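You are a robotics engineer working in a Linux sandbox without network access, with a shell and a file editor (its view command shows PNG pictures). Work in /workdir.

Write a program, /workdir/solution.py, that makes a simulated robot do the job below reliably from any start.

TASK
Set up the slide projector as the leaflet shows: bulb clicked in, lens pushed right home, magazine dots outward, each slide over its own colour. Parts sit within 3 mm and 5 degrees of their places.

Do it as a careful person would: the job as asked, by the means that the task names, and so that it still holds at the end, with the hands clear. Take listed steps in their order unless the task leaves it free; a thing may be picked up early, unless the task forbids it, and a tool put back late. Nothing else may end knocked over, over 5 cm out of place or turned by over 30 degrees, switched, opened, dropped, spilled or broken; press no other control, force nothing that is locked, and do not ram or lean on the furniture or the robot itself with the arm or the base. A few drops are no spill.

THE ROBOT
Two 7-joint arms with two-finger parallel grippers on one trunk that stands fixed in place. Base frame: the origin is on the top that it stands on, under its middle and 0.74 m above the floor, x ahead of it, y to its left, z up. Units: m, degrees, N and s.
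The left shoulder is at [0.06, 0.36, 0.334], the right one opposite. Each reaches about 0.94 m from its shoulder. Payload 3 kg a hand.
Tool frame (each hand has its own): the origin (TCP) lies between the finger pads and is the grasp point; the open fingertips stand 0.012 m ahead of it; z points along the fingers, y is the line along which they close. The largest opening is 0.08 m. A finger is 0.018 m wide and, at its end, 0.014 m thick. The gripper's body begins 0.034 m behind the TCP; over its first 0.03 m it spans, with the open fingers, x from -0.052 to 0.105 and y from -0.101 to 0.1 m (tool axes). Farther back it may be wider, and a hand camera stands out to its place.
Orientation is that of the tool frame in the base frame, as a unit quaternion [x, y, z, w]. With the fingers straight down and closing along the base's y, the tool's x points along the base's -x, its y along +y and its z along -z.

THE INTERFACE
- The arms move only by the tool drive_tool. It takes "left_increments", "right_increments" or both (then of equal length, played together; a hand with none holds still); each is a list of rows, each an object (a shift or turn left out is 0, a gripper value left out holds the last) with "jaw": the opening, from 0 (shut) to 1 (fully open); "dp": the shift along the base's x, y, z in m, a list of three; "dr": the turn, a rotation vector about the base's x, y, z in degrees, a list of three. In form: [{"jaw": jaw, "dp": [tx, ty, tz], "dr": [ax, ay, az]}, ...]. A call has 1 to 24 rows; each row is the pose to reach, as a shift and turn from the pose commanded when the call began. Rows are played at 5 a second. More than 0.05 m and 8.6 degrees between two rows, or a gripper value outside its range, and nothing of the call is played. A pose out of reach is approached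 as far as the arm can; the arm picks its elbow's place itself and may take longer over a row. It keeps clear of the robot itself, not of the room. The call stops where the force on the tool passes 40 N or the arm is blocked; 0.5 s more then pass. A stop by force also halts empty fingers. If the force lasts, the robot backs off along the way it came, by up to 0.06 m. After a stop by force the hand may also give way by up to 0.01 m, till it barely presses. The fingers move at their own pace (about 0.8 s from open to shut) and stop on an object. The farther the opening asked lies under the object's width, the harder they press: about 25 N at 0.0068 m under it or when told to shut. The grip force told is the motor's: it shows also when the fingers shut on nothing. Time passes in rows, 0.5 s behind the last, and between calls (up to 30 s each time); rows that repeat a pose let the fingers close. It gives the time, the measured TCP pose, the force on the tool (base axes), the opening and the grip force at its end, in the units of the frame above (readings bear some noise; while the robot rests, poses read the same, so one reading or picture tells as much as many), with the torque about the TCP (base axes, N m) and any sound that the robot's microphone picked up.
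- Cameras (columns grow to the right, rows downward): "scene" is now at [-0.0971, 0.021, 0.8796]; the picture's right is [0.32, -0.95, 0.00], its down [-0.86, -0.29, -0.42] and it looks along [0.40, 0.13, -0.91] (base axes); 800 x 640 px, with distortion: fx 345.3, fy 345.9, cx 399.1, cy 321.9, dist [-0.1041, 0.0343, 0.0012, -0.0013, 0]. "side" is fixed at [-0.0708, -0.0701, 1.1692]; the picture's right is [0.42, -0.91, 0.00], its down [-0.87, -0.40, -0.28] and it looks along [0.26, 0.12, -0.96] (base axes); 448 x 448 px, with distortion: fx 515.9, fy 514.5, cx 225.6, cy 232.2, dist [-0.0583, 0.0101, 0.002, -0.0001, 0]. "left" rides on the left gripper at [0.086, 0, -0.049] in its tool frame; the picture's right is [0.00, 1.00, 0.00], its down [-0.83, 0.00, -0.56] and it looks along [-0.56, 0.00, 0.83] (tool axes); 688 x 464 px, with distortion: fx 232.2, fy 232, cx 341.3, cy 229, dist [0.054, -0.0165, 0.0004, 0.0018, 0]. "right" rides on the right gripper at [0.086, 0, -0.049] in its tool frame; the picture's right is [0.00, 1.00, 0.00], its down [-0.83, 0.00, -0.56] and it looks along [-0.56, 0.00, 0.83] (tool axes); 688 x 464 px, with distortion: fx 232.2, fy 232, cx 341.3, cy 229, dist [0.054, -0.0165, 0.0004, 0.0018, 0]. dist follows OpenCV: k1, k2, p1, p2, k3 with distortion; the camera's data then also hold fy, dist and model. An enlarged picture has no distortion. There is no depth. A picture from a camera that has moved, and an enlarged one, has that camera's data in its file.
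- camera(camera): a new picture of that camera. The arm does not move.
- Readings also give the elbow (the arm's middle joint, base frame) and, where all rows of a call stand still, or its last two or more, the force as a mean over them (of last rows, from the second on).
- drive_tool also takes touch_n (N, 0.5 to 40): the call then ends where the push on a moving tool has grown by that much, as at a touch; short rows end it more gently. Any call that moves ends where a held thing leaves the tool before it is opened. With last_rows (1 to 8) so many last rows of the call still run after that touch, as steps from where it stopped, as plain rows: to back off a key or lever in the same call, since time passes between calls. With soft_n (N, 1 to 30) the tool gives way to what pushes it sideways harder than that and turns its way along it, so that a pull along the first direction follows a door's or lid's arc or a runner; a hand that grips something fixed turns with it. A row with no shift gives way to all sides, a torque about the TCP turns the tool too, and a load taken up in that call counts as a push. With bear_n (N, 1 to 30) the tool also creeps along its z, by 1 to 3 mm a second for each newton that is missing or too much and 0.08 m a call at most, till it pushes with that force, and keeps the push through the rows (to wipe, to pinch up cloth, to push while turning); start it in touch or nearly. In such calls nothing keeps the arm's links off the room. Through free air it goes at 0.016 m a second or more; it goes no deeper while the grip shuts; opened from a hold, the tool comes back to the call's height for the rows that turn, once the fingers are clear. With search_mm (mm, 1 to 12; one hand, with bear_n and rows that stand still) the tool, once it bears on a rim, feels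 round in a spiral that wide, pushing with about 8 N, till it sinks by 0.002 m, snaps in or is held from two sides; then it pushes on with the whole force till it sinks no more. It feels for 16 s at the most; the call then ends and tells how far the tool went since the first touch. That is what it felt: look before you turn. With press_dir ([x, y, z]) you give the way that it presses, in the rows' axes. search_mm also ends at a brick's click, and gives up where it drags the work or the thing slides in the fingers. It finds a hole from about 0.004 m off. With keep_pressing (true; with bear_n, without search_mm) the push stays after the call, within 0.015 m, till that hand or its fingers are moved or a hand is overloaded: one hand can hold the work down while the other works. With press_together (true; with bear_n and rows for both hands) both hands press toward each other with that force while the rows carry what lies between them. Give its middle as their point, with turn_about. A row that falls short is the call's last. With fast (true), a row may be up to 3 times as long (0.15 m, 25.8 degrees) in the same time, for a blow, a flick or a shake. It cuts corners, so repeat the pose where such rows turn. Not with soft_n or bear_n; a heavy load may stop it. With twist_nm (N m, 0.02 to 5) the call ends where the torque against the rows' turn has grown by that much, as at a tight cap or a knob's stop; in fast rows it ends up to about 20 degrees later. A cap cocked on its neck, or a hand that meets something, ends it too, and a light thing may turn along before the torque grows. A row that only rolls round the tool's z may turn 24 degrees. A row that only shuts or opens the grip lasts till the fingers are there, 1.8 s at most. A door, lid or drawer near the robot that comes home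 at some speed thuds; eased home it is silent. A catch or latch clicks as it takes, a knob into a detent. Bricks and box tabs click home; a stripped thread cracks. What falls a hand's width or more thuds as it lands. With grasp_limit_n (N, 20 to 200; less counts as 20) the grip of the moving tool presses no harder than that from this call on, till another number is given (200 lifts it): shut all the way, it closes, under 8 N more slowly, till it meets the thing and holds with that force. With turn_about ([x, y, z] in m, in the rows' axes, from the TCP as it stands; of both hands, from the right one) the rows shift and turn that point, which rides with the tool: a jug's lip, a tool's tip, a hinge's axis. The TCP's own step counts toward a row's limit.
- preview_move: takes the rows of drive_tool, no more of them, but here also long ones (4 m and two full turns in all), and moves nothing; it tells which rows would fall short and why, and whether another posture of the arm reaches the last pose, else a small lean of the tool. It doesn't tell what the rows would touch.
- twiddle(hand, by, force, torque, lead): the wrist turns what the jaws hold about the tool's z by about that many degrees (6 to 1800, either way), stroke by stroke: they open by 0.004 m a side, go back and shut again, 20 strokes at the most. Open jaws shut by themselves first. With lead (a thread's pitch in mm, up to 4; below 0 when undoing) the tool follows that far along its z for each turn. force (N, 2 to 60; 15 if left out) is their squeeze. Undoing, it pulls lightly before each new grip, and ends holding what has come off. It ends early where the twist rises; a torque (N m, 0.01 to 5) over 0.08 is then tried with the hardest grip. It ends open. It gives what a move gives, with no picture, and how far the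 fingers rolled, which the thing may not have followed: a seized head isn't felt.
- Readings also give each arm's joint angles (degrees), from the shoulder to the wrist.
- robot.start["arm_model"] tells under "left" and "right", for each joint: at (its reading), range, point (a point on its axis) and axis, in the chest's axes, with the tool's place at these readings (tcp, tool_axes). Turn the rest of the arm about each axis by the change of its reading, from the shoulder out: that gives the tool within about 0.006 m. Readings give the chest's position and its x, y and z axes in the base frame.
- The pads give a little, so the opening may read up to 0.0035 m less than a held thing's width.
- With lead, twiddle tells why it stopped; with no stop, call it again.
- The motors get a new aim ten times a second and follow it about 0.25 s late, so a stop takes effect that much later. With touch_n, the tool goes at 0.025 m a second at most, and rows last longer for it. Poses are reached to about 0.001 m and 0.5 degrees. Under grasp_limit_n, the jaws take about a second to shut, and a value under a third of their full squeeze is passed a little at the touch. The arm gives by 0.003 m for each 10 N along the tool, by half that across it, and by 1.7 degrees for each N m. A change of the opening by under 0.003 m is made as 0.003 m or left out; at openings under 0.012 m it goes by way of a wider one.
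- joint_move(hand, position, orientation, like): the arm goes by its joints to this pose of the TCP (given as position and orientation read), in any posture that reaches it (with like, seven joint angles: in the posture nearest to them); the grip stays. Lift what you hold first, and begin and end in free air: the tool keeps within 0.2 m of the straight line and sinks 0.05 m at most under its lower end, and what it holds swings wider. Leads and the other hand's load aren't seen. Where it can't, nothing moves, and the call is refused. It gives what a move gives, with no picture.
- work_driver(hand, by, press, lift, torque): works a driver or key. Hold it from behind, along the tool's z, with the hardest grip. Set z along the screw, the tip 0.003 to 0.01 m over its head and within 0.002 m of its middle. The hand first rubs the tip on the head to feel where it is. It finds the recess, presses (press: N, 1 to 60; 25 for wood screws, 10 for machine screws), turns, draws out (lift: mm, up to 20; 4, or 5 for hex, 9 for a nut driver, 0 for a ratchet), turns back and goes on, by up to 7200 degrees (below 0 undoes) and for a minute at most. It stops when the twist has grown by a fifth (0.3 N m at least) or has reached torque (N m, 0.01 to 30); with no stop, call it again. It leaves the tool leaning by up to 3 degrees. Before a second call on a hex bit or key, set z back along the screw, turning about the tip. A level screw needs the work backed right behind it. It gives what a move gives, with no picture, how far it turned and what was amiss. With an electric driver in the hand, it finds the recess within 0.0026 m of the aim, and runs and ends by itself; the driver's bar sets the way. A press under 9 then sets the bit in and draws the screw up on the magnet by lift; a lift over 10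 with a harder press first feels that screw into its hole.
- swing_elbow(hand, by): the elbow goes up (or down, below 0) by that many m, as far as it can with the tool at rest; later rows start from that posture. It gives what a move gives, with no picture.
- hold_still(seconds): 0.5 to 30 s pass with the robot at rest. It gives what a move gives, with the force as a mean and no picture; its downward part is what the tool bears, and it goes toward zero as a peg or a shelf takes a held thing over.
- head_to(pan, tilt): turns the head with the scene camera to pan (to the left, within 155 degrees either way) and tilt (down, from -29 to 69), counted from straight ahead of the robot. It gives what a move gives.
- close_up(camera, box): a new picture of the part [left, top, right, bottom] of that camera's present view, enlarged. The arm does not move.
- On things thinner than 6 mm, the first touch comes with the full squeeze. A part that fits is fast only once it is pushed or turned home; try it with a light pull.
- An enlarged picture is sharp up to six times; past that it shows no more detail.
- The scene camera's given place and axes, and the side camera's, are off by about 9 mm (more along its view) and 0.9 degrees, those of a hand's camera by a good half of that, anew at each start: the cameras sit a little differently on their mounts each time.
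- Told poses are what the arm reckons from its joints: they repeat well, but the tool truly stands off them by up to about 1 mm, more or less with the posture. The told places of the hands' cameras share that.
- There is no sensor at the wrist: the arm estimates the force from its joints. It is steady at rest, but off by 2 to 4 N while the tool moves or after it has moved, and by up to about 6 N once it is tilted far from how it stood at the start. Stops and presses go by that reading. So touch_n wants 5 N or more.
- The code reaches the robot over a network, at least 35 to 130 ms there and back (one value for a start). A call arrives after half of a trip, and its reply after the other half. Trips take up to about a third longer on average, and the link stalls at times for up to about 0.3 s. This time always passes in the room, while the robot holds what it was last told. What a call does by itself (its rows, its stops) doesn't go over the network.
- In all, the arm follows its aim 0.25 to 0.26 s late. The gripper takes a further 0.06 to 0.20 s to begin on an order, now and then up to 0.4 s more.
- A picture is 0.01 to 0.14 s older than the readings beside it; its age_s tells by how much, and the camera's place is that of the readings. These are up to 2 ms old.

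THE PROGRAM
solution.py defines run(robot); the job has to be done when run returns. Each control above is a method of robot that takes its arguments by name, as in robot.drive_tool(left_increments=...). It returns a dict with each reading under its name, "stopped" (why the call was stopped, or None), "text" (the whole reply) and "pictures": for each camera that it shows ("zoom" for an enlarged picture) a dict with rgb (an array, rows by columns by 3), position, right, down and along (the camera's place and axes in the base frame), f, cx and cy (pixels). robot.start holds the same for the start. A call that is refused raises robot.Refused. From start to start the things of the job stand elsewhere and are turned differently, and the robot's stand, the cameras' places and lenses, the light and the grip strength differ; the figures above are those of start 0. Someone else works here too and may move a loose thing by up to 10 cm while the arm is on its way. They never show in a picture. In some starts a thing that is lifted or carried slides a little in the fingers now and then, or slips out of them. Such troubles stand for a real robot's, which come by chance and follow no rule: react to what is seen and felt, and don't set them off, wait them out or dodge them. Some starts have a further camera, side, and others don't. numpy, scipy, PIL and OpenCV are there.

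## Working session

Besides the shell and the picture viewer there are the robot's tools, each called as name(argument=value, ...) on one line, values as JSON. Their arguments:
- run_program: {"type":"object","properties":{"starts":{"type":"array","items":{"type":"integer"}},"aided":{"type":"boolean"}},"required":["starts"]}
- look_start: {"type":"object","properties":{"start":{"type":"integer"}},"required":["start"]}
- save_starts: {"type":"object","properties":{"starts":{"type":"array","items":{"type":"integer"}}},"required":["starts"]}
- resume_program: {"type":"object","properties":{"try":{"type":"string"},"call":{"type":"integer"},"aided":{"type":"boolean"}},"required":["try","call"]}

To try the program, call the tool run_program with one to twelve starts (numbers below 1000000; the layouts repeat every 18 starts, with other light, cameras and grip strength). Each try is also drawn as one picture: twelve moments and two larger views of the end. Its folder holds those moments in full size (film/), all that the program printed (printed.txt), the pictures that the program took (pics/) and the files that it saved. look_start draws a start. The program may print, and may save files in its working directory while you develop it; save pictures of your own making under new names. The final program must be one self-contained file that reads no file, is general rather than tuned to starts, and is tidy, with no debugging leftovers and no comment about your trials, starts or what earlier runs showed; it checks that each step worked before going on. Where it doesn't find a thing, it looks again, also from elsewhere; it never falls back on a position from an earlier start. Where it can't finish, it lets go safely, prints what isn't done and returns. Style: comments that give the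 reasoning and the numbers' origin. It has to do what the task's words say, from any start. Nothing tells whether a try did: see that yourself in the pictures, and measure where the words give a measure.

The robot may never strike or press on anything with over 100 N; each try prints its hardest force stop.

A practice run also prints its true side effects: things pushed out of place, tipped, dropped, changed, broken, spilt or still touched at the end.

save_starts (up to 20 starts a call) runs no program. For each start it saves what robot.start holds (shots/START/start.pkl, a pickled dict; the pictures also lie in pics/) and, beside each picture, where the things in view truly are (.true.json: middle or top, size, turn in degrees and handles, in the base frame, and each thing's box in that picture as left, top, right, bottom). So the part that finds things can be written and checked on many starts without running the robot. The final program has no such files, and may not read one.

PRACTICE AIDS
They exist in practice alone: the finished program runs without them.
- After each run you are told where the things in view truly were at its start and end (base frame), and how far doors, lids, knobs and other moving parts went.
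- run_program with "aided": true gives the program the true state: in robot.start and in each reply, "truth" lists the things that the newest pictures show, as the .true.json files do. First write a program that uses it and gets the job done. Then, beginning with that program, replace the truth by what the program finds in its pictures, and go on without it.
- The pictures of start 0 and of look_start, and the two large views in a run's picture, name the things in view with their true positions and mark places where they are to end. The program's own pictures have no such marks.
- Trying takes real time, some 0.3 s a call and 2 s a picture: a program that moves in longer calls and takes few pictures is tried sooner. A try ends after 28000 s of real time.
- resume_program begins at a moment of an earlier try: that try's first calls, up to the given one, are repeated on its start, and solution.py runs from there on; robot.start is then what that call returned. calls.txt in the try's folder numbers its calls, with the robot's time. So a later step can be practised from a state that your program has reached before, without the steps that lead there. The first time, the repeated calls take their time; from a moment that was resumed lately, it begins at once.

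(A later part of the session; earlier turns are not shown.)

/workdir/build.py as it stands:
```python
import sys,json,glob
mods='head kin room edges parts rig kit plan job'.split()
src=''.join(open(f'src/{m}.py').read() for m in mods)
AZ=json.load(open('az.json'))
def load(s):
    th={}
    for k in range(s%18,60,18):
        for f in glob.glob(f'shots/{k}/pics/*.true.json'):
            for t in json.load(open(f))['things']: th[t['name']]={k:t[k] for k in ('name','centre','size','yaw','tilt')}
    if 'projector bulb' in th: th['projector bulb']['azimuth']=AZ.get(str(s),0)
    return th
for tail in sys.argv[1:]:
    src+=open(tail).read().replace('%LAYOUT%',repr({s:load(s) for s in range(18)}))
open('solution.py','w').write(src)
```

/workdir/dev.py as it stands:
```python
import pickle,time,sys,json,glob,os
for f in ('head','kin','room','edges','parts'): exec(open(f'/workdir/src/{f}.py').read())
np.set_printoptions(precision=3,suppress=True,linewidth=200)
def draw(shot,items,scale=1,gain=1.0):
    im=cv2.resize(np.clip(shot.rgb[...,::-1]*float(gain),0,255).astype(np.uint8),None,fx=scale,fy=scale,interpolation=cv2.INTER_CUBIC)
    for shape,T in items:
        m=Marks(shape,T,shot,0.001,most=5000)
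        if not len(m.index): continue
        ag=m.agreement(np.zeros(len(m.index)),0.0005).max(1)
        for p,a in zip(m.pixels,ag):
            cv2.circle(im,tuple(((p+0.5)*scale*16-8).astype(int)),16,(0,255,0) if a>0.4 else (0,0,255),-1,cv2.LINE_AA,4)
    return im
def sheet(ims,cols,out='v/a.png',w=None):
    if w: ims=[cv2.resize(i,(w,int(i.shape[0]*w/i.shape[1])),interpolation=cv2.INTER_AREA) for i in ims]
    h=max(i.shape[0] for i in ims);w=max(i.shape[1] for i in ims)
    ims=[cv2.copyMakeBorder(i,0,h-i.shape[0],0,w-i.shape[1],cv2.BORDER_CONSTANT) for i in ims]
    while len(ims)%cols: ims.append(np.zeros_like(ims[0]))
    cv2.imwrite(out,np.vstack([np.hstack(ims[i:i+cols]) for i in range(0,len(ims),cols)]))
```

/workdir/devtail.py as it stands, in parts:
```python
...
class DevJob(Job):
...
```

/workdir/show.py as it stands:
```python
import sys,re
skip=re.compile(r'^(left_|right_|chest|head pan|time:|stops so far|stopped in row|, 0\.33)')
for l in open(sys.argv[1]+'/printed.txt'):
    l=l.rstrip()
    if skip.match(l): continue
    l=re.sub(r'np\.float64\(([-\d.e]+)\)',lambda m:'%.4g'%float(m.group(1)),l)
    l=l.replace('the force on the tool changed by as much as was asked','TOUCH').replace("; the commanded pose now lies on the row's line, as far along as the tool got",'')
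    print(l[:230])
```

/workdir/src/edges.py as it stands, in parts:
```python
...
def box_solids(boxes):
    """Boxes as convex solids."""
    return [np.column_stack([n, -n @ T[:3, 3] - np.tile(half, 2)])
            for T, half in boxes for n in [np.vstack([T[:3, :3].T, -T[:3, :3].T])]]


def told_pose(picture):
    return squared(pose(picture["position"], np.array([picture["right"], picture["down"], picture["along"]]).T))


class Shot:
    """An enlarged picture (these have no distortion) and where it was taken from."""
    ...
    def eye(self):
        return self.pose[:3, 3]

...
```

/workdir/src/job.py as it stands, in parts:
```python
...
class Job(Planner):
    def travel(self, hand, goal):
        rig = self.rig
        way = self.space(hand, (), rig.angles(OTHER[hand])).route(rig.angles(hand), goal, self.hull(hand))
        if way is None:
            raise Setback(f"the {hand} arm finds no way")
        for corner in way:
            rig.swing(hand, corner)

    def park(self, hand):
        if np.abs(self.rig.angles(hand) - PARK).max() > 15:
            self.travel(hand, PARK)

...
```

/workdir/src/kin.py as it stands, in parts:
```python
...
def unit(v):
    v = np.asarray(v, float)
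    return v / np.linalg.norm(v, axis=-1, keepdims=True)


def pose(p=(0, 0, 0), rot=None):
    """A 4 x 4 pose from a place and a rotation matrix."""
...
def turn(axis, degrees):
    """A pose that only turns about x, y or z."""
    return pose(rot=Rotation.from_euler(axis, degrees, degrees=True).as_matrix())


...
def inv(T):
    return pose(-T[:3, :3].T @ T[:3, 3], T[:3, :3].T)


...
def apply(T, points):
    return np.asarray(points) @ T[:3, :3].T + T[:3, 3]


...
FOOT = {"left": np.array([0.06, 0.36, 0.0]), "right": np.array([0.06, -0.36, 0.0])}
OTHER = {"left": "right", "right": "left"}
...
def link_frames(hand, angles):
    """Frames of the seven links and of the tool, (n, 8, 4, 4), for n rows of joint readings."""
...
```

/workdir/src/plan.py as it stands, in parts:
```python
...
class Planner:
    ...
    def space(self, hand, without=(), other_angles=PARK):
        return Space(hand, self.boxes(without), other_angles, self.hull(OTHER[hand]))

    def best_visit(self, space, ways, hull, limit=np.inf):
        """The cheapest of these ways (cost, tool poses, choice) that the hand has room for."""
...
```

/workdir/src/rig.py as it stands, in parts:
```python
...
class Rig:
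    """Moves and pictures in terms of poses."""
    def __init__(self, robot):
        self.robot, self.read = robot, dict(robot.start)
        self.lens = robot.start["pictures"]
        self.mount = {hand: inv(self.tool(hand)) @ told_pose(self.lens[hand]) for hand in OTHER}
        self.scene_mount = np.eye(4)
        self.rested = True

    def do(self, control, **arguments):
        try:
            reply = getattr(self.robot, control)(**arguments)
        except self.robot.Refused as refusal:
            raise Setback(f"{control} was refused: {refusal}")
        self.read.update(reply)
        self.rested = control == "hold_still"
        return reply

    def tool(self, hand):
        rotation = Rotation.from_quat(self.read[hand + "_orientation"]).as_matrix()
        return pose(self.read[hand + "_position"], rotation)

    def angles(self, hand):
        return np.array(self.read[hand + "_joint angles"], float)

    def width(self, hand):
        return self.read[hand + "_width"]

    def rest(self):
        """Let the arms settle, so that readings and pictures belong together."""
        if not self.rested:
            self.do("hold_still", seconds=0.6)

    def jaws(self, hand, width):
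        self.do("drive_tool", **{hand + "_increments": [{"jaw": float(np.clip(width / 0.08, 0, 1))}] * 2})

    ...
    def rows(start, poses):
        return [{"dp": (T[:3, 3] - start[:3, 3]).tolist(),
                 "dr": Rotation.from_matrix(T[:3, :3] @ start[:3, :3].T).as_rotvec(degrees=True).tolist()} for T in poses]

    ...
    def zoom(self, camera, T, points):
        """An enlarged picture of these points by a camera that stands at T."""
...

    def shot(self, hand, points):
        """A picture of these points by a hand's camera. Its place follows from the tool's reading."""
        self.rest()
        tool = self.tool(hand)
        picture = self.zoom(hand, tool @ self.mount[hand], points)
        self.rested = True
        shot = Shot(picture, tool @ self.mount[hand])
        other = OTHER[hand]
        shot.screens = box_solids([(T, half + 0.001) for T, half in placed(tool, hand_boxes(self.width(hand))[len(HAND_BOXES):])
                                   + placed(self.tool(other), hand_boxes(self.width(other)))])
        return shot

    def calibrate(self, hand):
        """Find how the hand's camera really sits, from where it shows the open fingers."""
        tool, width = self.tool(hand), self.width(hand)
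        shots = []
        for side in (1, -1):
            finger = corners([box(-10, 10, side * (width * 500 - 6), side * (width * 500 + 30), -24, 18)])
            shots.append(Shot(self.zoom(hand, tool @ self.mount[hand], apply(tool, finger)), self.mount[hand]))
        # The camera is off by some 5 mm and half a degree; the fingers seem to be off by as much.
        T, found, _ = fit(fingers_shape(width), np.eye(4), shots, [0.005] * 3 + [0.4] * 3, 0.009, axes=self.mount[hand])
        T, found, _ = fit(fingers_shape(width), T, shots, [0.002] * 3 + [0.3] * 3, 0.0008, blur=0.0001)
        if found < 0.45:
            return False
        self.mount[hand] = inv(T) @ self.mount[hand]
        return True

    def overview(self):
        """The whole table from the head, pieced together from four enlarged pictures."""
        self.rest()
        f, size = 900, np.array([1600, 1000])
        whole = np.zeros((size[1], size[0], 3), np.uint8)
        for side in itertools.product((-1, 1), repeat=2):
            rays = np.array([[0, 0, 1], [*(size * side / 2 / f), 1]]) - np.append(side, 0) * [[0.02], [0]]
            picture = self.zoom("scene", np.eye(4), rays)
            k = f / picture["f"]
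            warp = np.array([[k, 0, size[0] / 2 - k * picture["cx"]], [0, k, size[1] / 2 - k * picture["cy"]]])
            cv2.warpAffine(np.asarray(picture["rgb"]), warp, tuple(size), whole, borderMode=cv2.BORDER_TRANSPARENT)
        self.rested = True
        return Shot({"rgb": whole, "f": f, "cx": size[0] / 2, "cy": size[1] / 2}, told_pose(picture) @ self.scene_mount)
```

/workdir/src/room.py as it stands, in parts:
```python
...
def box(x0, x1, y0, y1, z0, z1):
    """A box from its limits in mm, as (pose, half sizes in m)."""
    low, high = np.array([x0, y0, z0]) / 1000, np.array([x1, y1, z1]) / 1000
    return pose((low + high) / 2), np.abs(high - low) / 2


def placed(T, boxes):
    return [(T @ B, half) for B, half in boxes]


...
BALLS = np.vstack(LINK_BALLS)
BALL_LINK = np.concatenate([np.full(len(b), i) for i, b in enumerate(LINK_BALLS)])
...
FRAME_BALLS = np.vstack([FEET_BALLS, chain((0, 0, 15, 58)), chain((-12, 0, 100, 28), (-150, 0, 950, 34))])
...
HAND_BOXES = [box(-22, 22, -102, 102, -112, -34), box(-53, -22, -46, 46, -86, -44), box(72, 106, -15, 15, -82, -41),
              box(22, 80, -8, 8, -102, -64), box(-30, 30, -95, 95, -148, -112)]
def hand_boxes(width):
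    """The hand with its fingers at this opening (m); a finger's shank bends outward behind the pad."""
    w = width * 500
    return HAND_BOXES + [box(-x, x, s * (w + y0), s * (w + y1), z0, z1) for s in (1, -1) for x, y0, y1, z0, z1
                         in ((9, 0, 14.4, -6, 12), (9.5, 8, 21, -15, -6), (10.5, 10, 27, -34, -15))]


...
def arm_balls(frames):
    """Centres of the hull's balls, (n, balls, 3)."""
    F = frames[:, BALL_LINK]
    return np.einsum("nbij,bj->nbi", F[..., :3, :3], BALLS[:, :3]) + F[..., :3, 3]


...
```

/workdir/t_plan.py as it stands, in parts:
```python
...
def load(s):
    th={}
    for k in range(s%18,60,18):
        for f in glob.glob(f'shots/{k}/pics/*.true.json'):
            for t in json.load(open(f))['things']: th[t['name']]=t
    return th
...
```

```bash
cd /workdir && export OMP_NUM_THREADS=1; cat > x6.py <<'E'
def run(robot):
    rig = Rig(robot); job = DevJob(rig)
    job.unseen = [box(420,800,-500,500,0,268), box(50,650,-700,700,0,120)]
    rng = np.random.default_rng(1); out = []
    def preview(hand, poses, tag):
        r = robot.preview_move(**{hand + '_increments': rig.rows(rig.tool(hand), poses)})
        out.append(dict(tag=tag, hand=hand, poses=poses, text=r.get(hand + ' hand would fall short'), q=rig.angles(hand), other=rig.angles(OTHER[hand]), w=rig.width(hand), wo=rig.width(OTHER[hand])))
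    for hand, azs in (('right', (-110, -90, -70, -50, -30)), ('left', (-40, -10, 20, 50, 80))):
        job.park(OTHER[hand])
        for az in azs:
            d = np.array([np.cos(np.radians(az)), np.sin(np.radians(az)), 0])
            for roll in (0, 90):
                def R(lean, yaw=0): return turn('z', az + yaw) @ turn('y', 180 + lean) @ turn('z', roll)
                S = pose(FOOT['left'] + d * 0.22 + [0, 0, 0.16]) @ R(40)
                v = job.best_visit(job.space(hand), [(0, [S], None)], hand_boxes(.08))
                if not v.poses: print('no', hand, az, roll); continue
                try: job.travel(hand, v.angles)
                except Setback as e: print(e); continue
                for w in (0.036, 0.066):
                    rig.jaws(hand, w)
                    for lean in (10, 25, 40, 55):
                        preview(hand, [pose(FOOT['left'] + d * r + [0, 0, 0.014]) @ R(lean, rng.uniform(-15, 15)) for r in np.arange(0.24, 0.03, -0.008)[:24]][:1] , 'x')
                        out.pop(); yaw = rng.uniform(-15, 15)
                        preview(hand, [pose(FOOT['left'] + d * r + [0, 0, 0.014]) @ R(lean, yaw) for r in np.arange(0.24, 0.03, -0.008)[:24]], 'foot')
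    pickle.dump(out, open('prev.pkl', 'wb'))
E
sed -i '/\[:1\] , .x.)/d; s/out.pop(); yaw/yaw/' x6.py; python3 build.py devtail.py x6.py
```

```text
(no output)
```

run_program(starts=[13], aided=true)

```text
start 13: the program ran to its end; ended at 68 s after 88 calls; force stops 0; side effects: none; picture: runs/017_start13/film.png
truly, at the start (base frame, m): slide projector middle [0.258, -0.123, 0.059], turned 89.0 degrees; condenser lens middle [0.246, 0.115, 0.03], turned -109.0 degrees; heat filter middle [0.232, 0.074, 0.03], turned -109.0 degrees; lamp house cover middle [0.4, 0.178, 0.048], turned -105.0 degrees; projection lens middle [0.424, -0.145, 0.023], turned -112.0 degrees; slide magazine middle [0.487, -0.519, 0.014], turned -129.0 degrees; red slide middle [0.338, -0.412, 0.029], turned -67.0 degrees; white slide middle [0.296, -0.312, 0.029], turned -67.0 degrees; blue slide middle [0.352, -0.445, 0.029], turned -67.0 degrees; yellow slide middle [0.31, -0.346, 0.029], turned -67.0 degrees; green slide middle [0.324, -0.379, 0.029], turned -67.0 degrees; projector bulb middle [0.062, 0.238, 0.014], turned 115.0 degrees; leaflet middle [0.638, -0.074, 0.133], turned -85.0 degrees; slide rack middle [0.324, -0.379, 0.009], turned -67.0 degrees; lens cradle middle [0.425, -0.325, 0.008], turned -90.0 degrees; glass rack middle [0.239, 0.095, 0.01], turned -109.0 degrees
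truly, at the end (base frame, m): slide projector middle [0.258, -0.123, 0.059], turned 89.0 degrees; condenser lens middle [0.246, 0.115, 0.03], turned -109.0 degrees; heat filter middle [0.232, 0.074, 0.03], turned -109.0 degrees; lamp house cover middle [0.4, 0.178, 0.048], turned -105.0 degrees; projection lens middle [0.424, -0.145, 0.023], turned -112.0 degrees; slide magazine middle [0.487, -0.519, 0.014], turned -129.0 degrees; red slide middle [0.338, -0.412, 0.029], turned -67.0 degrees; white slide middle [0.296, -0.312, 0.029], turned -67.0 degrees; blue slide middle [0.352, -0.445, 0.029], turned -67.0 degrees; yellow slide middle [0.31, -0.346, 0.029], turned -67.0 degrees; green slide middle [0.324, -0.379, 0.029], turned -67.0 degrees; projector bulb middle [0.062, 0.238, 0.014], turned 115.0 degrees; lamp block middle [0.26, 0.245, 0.01], turned -90.0 degrees; slide rack middle [0.324, -0.379, 0.009], turned -67.0 degrees
no right -110 0
no right -110 90
no right -90 0
no right -90 90
no right -70 90
no right -50 90
no right -30 90
no left -40 90
no left -10 0
no left -10 90
no left 20 0
no left 20 90
no left 50 90
no left 80 90
```

```bash
cd /workdir && export OMP_NUM_THREADS=1; cat > a.py <<'E'
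from dev import *
import re,collections
L=sum([pickle.load(open(f,'rb')) for f in ('runs/012_start5/prev.pkl','runs/013_start5/prev.pkl',sorted(glob.glob('runs/*_start13/prev.pkl'))[-1])],[])
rows=[]
for d in L:
    t=d['text']
    if not t or d['tag'] not in('foot','own'): continue
    m=re.search(r'\(row (\d+): ([^;]*); short by ([\d.]+) m and ([\d.]+)',t)
    i=int(m.group(1))-1; s=float(m.group(3))
    if i==0 or 'body' not in m.group(2): continue
    P=d['poses']; T=P[i].copy(); T[:3,3]+=unit(P[i-1][:3,3]-P[i][:3,3])*s
    rows.append((d,T))
a=np.radians(np.arange(0,360,15))
V=np.vstack([np.c_[72*np.cos(a),72*np.sin(a),0*a+z] for z in (0,45)]+[np.c_[57*np.cos(a),57*np.sin(a),0*a+141]]+[[(x,s*y,z) for s in(1,-1) for x,y,z in ((20,94,0),(20,94,14),(-120,94,0),(-120,94,14),(-150,50,0),(-130,50,75),(-110,48,110))]])/1000+FOOT['left']
D=unit(np.random.default_rng(0).normal(size=(20000,3))); D=np.vstack([D,ConvexHull(V).equations[:,:3]]); sup=(V@D.T).max(0)
for d,T in rows:
    g=[]
    for B,h in placed(T,hand_boxes(d['w'])):
        g.append((D@B[:3,3]-np.abs(D@B[:3,:3])@h-sup).max())
    g=np.array(g[:5]+[min(g[5],g[8]),min(g[6],g[9]),min(g[7],g[10])])*1000
    p=T[:3,3]-FOOT['left']
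    print(d['hand'][0],'min %.0f by %d'%(g.min(),g.argmin()),g.round().astype(int),'az %.0f z %.3f lean %.0f w %.0f'%(np.degrees(np.arctan2(p[1],p[0])),T[2,3],np.degrees(np.arccos(min(1,-T[2,2]))),d['w']*1000))
E
python3 a.py | sort -k5,5n -k3,3n | awk '{k=$5; a[k]=a[k]" "$3$1} END{for(k in a) print k":"a[k]}';  python3 a.py | grep -E "by (5|6|7)" | awk 'NR%3==0' | cut -c1-100; python3 show.py runs/017_start13 | cut -c1-150 | head -20
```

```text
0: 21r 23r 26r 33r 33r 43r 62l 91l 97l 117l 117l 122l 131l 131l
1: 25r 26r 28r 29r 33r 34r 36r 41r
2: 3l 10l 11l 11l 11l 11l 12l 18l 19l 20l 20l 21l 23l 24r 24r 24r 24r 26r 27r 29r 29r 29r 30r 30r 31l 31l 31r 31r 31r 32l 33r 34l 34r 35l 35r 35r 36l 36l 37r 38l 39r 40r 57l
4: -1l 14r 30r 58r
5: -3l 2l 8l 17l 18r 19r 23l 23l 23r 26r 29l 30r 32r 32r 34r 42l
r min 26 by 5 [ 55  89  29  62 117  26  39  46] az -59 z 0.015 lean 40 w 80
r min 18 by 5 [ 52  78  30  60 121  18  36  45] az -70 z 0.014 lean 55 w 36
r min 32 by 5 [ 63  96  32  64 129  32  47  53] az -30 z 0.014 lean 55 w 36
l min 23 by 5 [ 54  85  33  65 123  23  36  43] az -40 z 0.014 lean 55 w 66
l min 2 by 5 [ 35  59  16  46 107   2  21  29] az 80 z 0.014 lean 55 w 36
no right -110 0
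no right -110 90
no right -90 0
no right -90 90
no right -70 90
no right -50 90
no right -30 90
no left -40 90
no left -10 0
no left -10 90
no left 20 0
no left 20 90
no left 50 90
no left 80 90
```

```bash
cd /workdir && export OMP_NUM_THREADS=1; cat >> a.py <<'E'
print('---')
G=np.array(list(itertools.product(np.linspace(-1,1,9),repeat=3)))
import matplotlib; matplotlib.use('Agg'); import matplotlib.pyplot as plt
fig,ax=plt.subplots(1,2,figsize=(14,7))
for d,T in rows:
    P=np.vstack([apply(B,G*h) for B,h in placed(T,hand_boxes(d['w']))])-FOOT['left']; k=np.repeat(np.arange(11),len(G))
    r=np.hypot(P[:,0],P[:,1])+np.maximum(P[:,2]-0.0,0)*0.1; i=r.argmin()
    c='krgcm'[k[i]] if k[i]<5 else 'b'
    ax[0].plot(P[i,0],P[i,1],c+('o' if d['hand']=='right' else 'x')); ax[1].plot(np.hypot(*P[i,:2]),P[i,2],c+('o' if d['hand']=='right' else 'x'))
ax[0].plot(V[:,0]-0.06,V[:,1]-0.36,'y.'); ax[0].axis('equal'); ax[0].grid(); ax[1].grid(); plt.savefig('v/a.png',dpi=80)
E
python3 a.py | tail -2
```

```text
l min -3 by 5 [ 35  59  15  45 106  -3  14  23] az 80 z 0.014 lean 55 w 66
---Traceback (most recent call last):
  File "/workdir/a.py", line 25, in <module>
    import matplotlib; matplotlib.use('Agg'); import matplotlib.pyplot as plt
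    ^^^^^^^^^^^^^^^^^
ModuleNotFoundError: No module named 'matplotlib'
```

View /workdir/v/a.png

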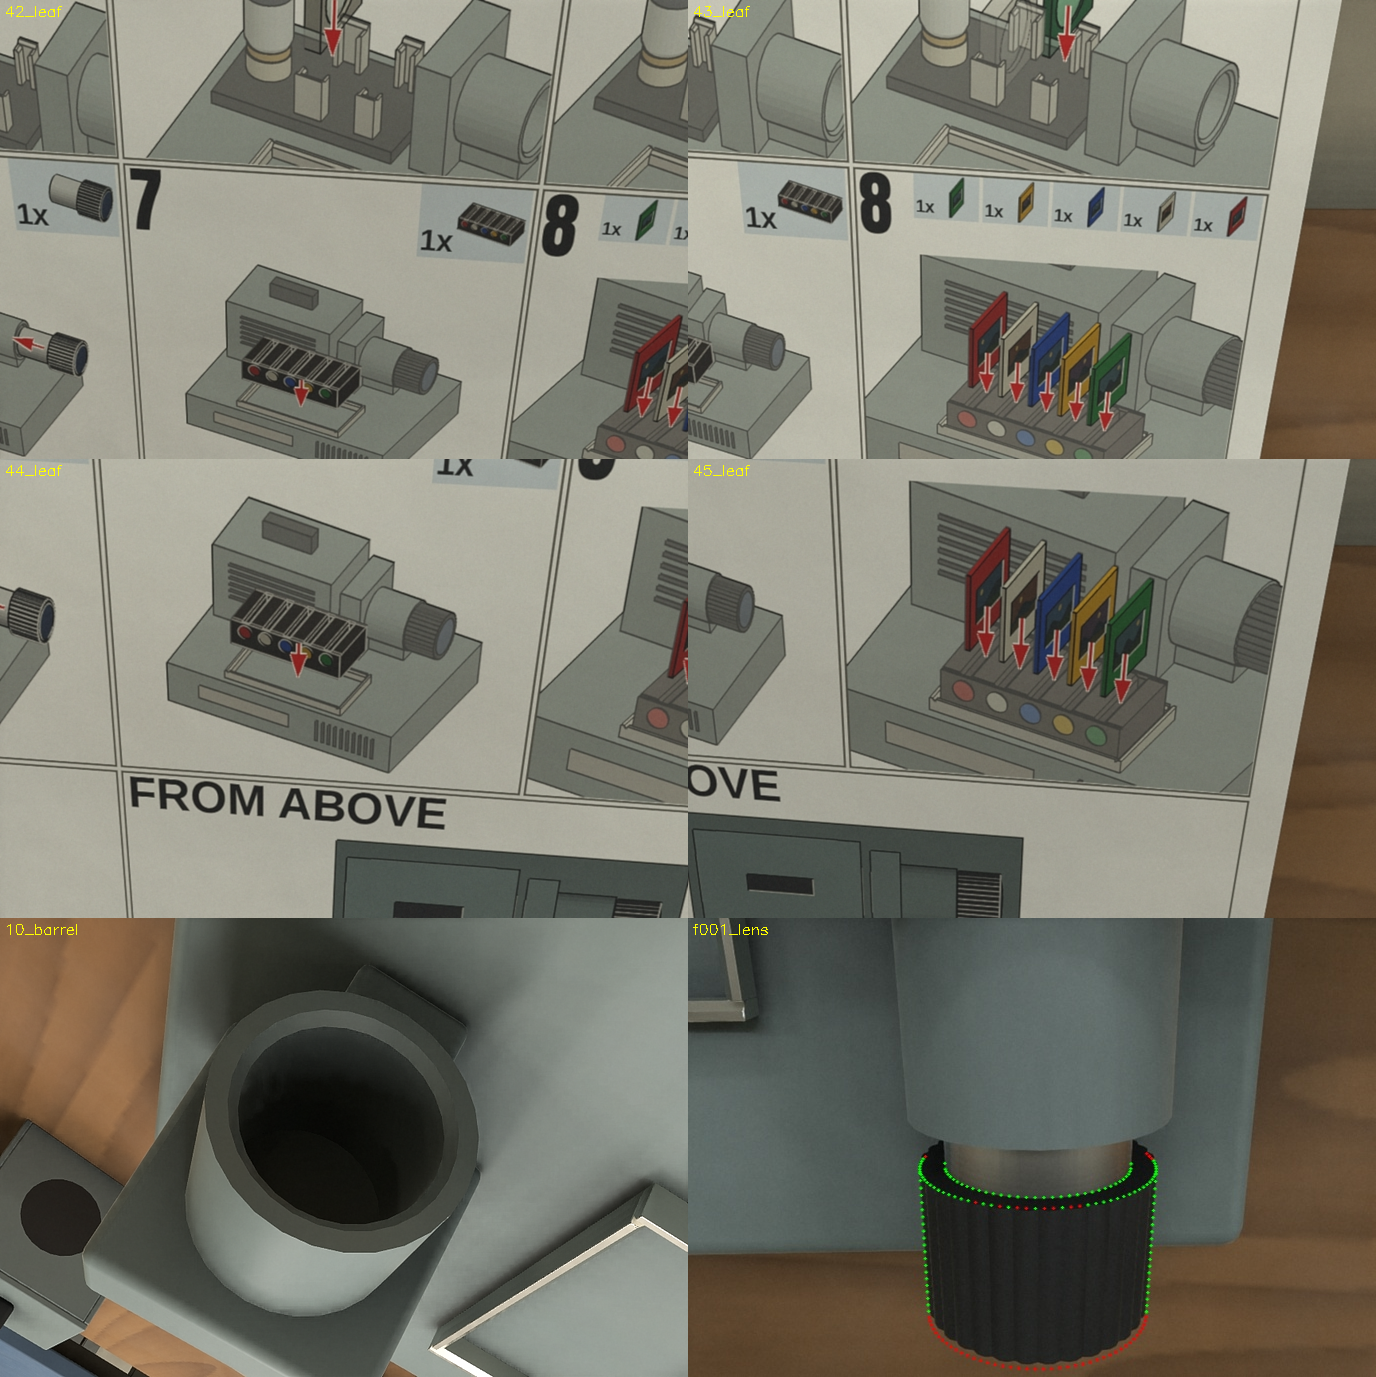

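```bash
cd /workdir && export OMP_NUM_THREADS=1; sed -i '/^import matplotlib/,$d' a.py; cat >> a.py <<'E'
out=collections.defaultdict(list)
for d,T in rows:
    P=np.vstack([apply(B,G*h) for B,h in placed(T,hand_boxes(d['w']))])-FOOT['left']; k=np.repeat(np.arange(11),len(G))
    r=np.hypot(P[:,0],P[:,1]); i=r.argmin(); rf=r[k>=5].min()
    out[min(k[i],5)].append((np.degrees(np.arctan2(P[i,1],P[i,0])),'%.0f%s@%.0f,z%.0f'%(r[i]*1000,d['hand'][0],np.degrees(np.arctan2(P[i,1],P[i,0])),P[i,2]*1000)))
for k in sorted(out): print(k,' '.join(s for _,s in sorted(out[k])))
E
python3 a.py | sed -n '/^---/,$p'
```

```text
---
0 96r@-84,z89 96r@-57,z54 97r@-18,z198 185l@35,z155 176l@40,z212 198l@46,z89 190l@49,z89 122l@62,z140 180l@63,z54 207l@63,z89
1 85r@-68,z159 92r@-47,z109 90r@-45,z109 104r@-44,z109 90r@-43,z186 87r@-42,z159 95r@-31,z101 96r@-30,z101
2 103r@-73,z73 96r@-73,z96 95r@-72,z96 103r@-70,z73 92r@-67,z114 92r@-65,z124 109r@-60,z132 91r@-56,z114 108r@-56,z132 93r@-54,z115 103r@-54,z91 103r@-53,z73 93r@-52,z124 103r@-49,z73 96r@-48,z96 93r@-48,z124 93l@-47,z124 95r@-47,z96 93l@-46,z124 92r@-45,z114 102l@-45,z73 108l@-43,z97 100l@-43,z96 67l@-41,z200 92l@-40,z114 99r@-40,z125 103l@-39,z73 92l@-38,z114 92r@-37,z124 122l@-37,z91 100l@-37,z96 93l@-37,z115 91r@-34,z114 95r@-34,z96 95r@-32,z96 91r@-30,z114 103r@-29,z73 102r@-28,z73 91r@-25,z124 84l@44,z124 83l@48,z114 86l@52,z96 86l@52,z96 82l@53,z114 93l@53,z73 91l@55,z73 82l@56,z124 79l@72,z124 83l@77,z115 89l@78,z73 82l@80,z96 78l@80,z114 82l@80,z96 77l@84,z114 89l@85,z73 78l@88,z124 87l@101,z97
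4 93r@-96,z248 50r@-90,z194 70r@-90,z144 94r@-58,z198 120r@-21,z109 100r@-20,z163 121l@53,z229 63l@58,z109
5 105r@-65,z97 105r@-45,z47
```

```bash
cd /workdir && export OMP_NUM_THREADS=1
python3 - <<'E'
s=open('src/rig.py').read()
a=s.index("    def shot("); b=s.index("    def calibrate(")
s=s[:a]+'''    def camera_pose(self, camera):
        """A hand camera's place follows from the tool's reading, which is truer than its told place."""
        return self.tool(camera) @ self.mount[camera] if camera in OTHER else self.head @ self.mount[camera]

    def framed(self, camera, picture):
        """The picture with its camera's place, and with the parts of the robot that may be in the way."""
        shot = Shot(picture, self.camera_pose(camera))
        for hand in OTHER:
            boxes = hand_boxes(self.width(hand))[len(HAND_BOXES) if hand == camera else 0:]
            shot.screens += box_solids([(T, half + 0.001) for T, half in placed(self.tool(hand), boxes)])
            balls = np.column_stack([arm_balls(link_frames(hand, self.angles(hand)))[0], BALLS[:, 3]])
            shot.balls = np.vstack([shot.balls, balls[BALL_LINK < (4 if hand == camera else 7)]])
        shot.balls = np.vstack([shot.balls, FRAME_BALLS[FRAME_BALLS[:, 2] < 0.7]])
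        return shot

    def shot(self, camera, points):
        """An enlarged picture of these points."""
        self.rest()
        return self.framed(camera, self.zoom(camera, self.camera_pose(camera), points))

'''+s[b:]
a=s.index("    def overview(")
s=s[:a]+'''    def overview(self, camera):
        """All that a camera sees, at about a pixel for a millimetre, pieced together from four enlarged pictures."""
        self.rest()
        f, size = (900, np.array([1600, 1000])) if camera == "scene" else (500, np.array([1300, 900]))
        whole = np.zeros((size[1], size[0], 3), np.uint8)
        for side in itertools.product((-1, 1), repeat=2):
            rays = np.array([[0, 0, 1], [*(size * side / 2 / f), 1]]) - np.append(side, 0) * [[0.02], [0]]
            picture = self.zoom(camera, np.eye(4), rays)
            k = f / picture["f"]
            warp = np.array([[k, 0, size[0] / 2 - k * picture["cx"]], [0, k, size[1] / 2 - k * picture["cy"]]])
            cv2.warpAffine(np.asarray(picture["rgb"]), warp, tuple(size), whole, borderMode=cv2.BORDER_TRANSPARENT)
        if camera == "scene":
            self.head = told_pose(picture)
        return self.framed(camera, {"rgb": whole, "f": f, "cx": size[0] / 2, "cy": size[1] / 2})
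'''
s=s.replace("        self.scene_mount = np.eye(4)\n","        self.head, self.mount[\"scene\"] = told_pose(self.lens[\"scene\"]), np.eye(4)\n")
s=s.replace('''        self.rested = control == "hold_still"''','''        self.rested = control == "hold_still" or (control == "close_up" and self.rested)''')
open('src/rig.py','w').write(s)
E
cat > x7.py <<'E'
def run(robot):
    rig = Rig(robot); job = DevJob(rig); out = {'truth': {t['name']: t for t in robot.start['truth']}, 'views': []}
    job.unseen = [box(420, 800, -500, 500, 0, 268), box(50, 650, -700, 700, 0, 120)]
    do0 = rig.do
    def do(c, **a):
        r = do0(c, **a)
        for t in r.get('truth', []): out['truth'].setdefault(t['name'], t)
        return r
    rig.do = do
    for h in OTHER: job.park(h)
    m0 = dict(rig.mount); rig.rest()
    for h in OTHER:
        ok = rig.calibrate(h); D = inv(m0[h]) @ rig.mount[h]
        if not ok: print('calibration failed', h)
    rig.do('head_to', pan=0, tilt=66)
    def keep(c):
        s = rig.overview(c)
        out['views'].append(dict(camera=c, png=cv2.imencode('.png', s.rgb)[1], f=s.f, centre=s.centre, pose=s.pose, screens=s.screens, balls=s.balls))
    keep('scene')
    for a in (-65, -5, 55):
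        job.travel('left', np.array([a, -15, 0, 135, 0, 60, -180.])); keep('left')
    pickle.dump(out, open('survey.pkl', 'wb'))
E
python3 build.py devtail.py x7.py
```

```text
(no output)
```

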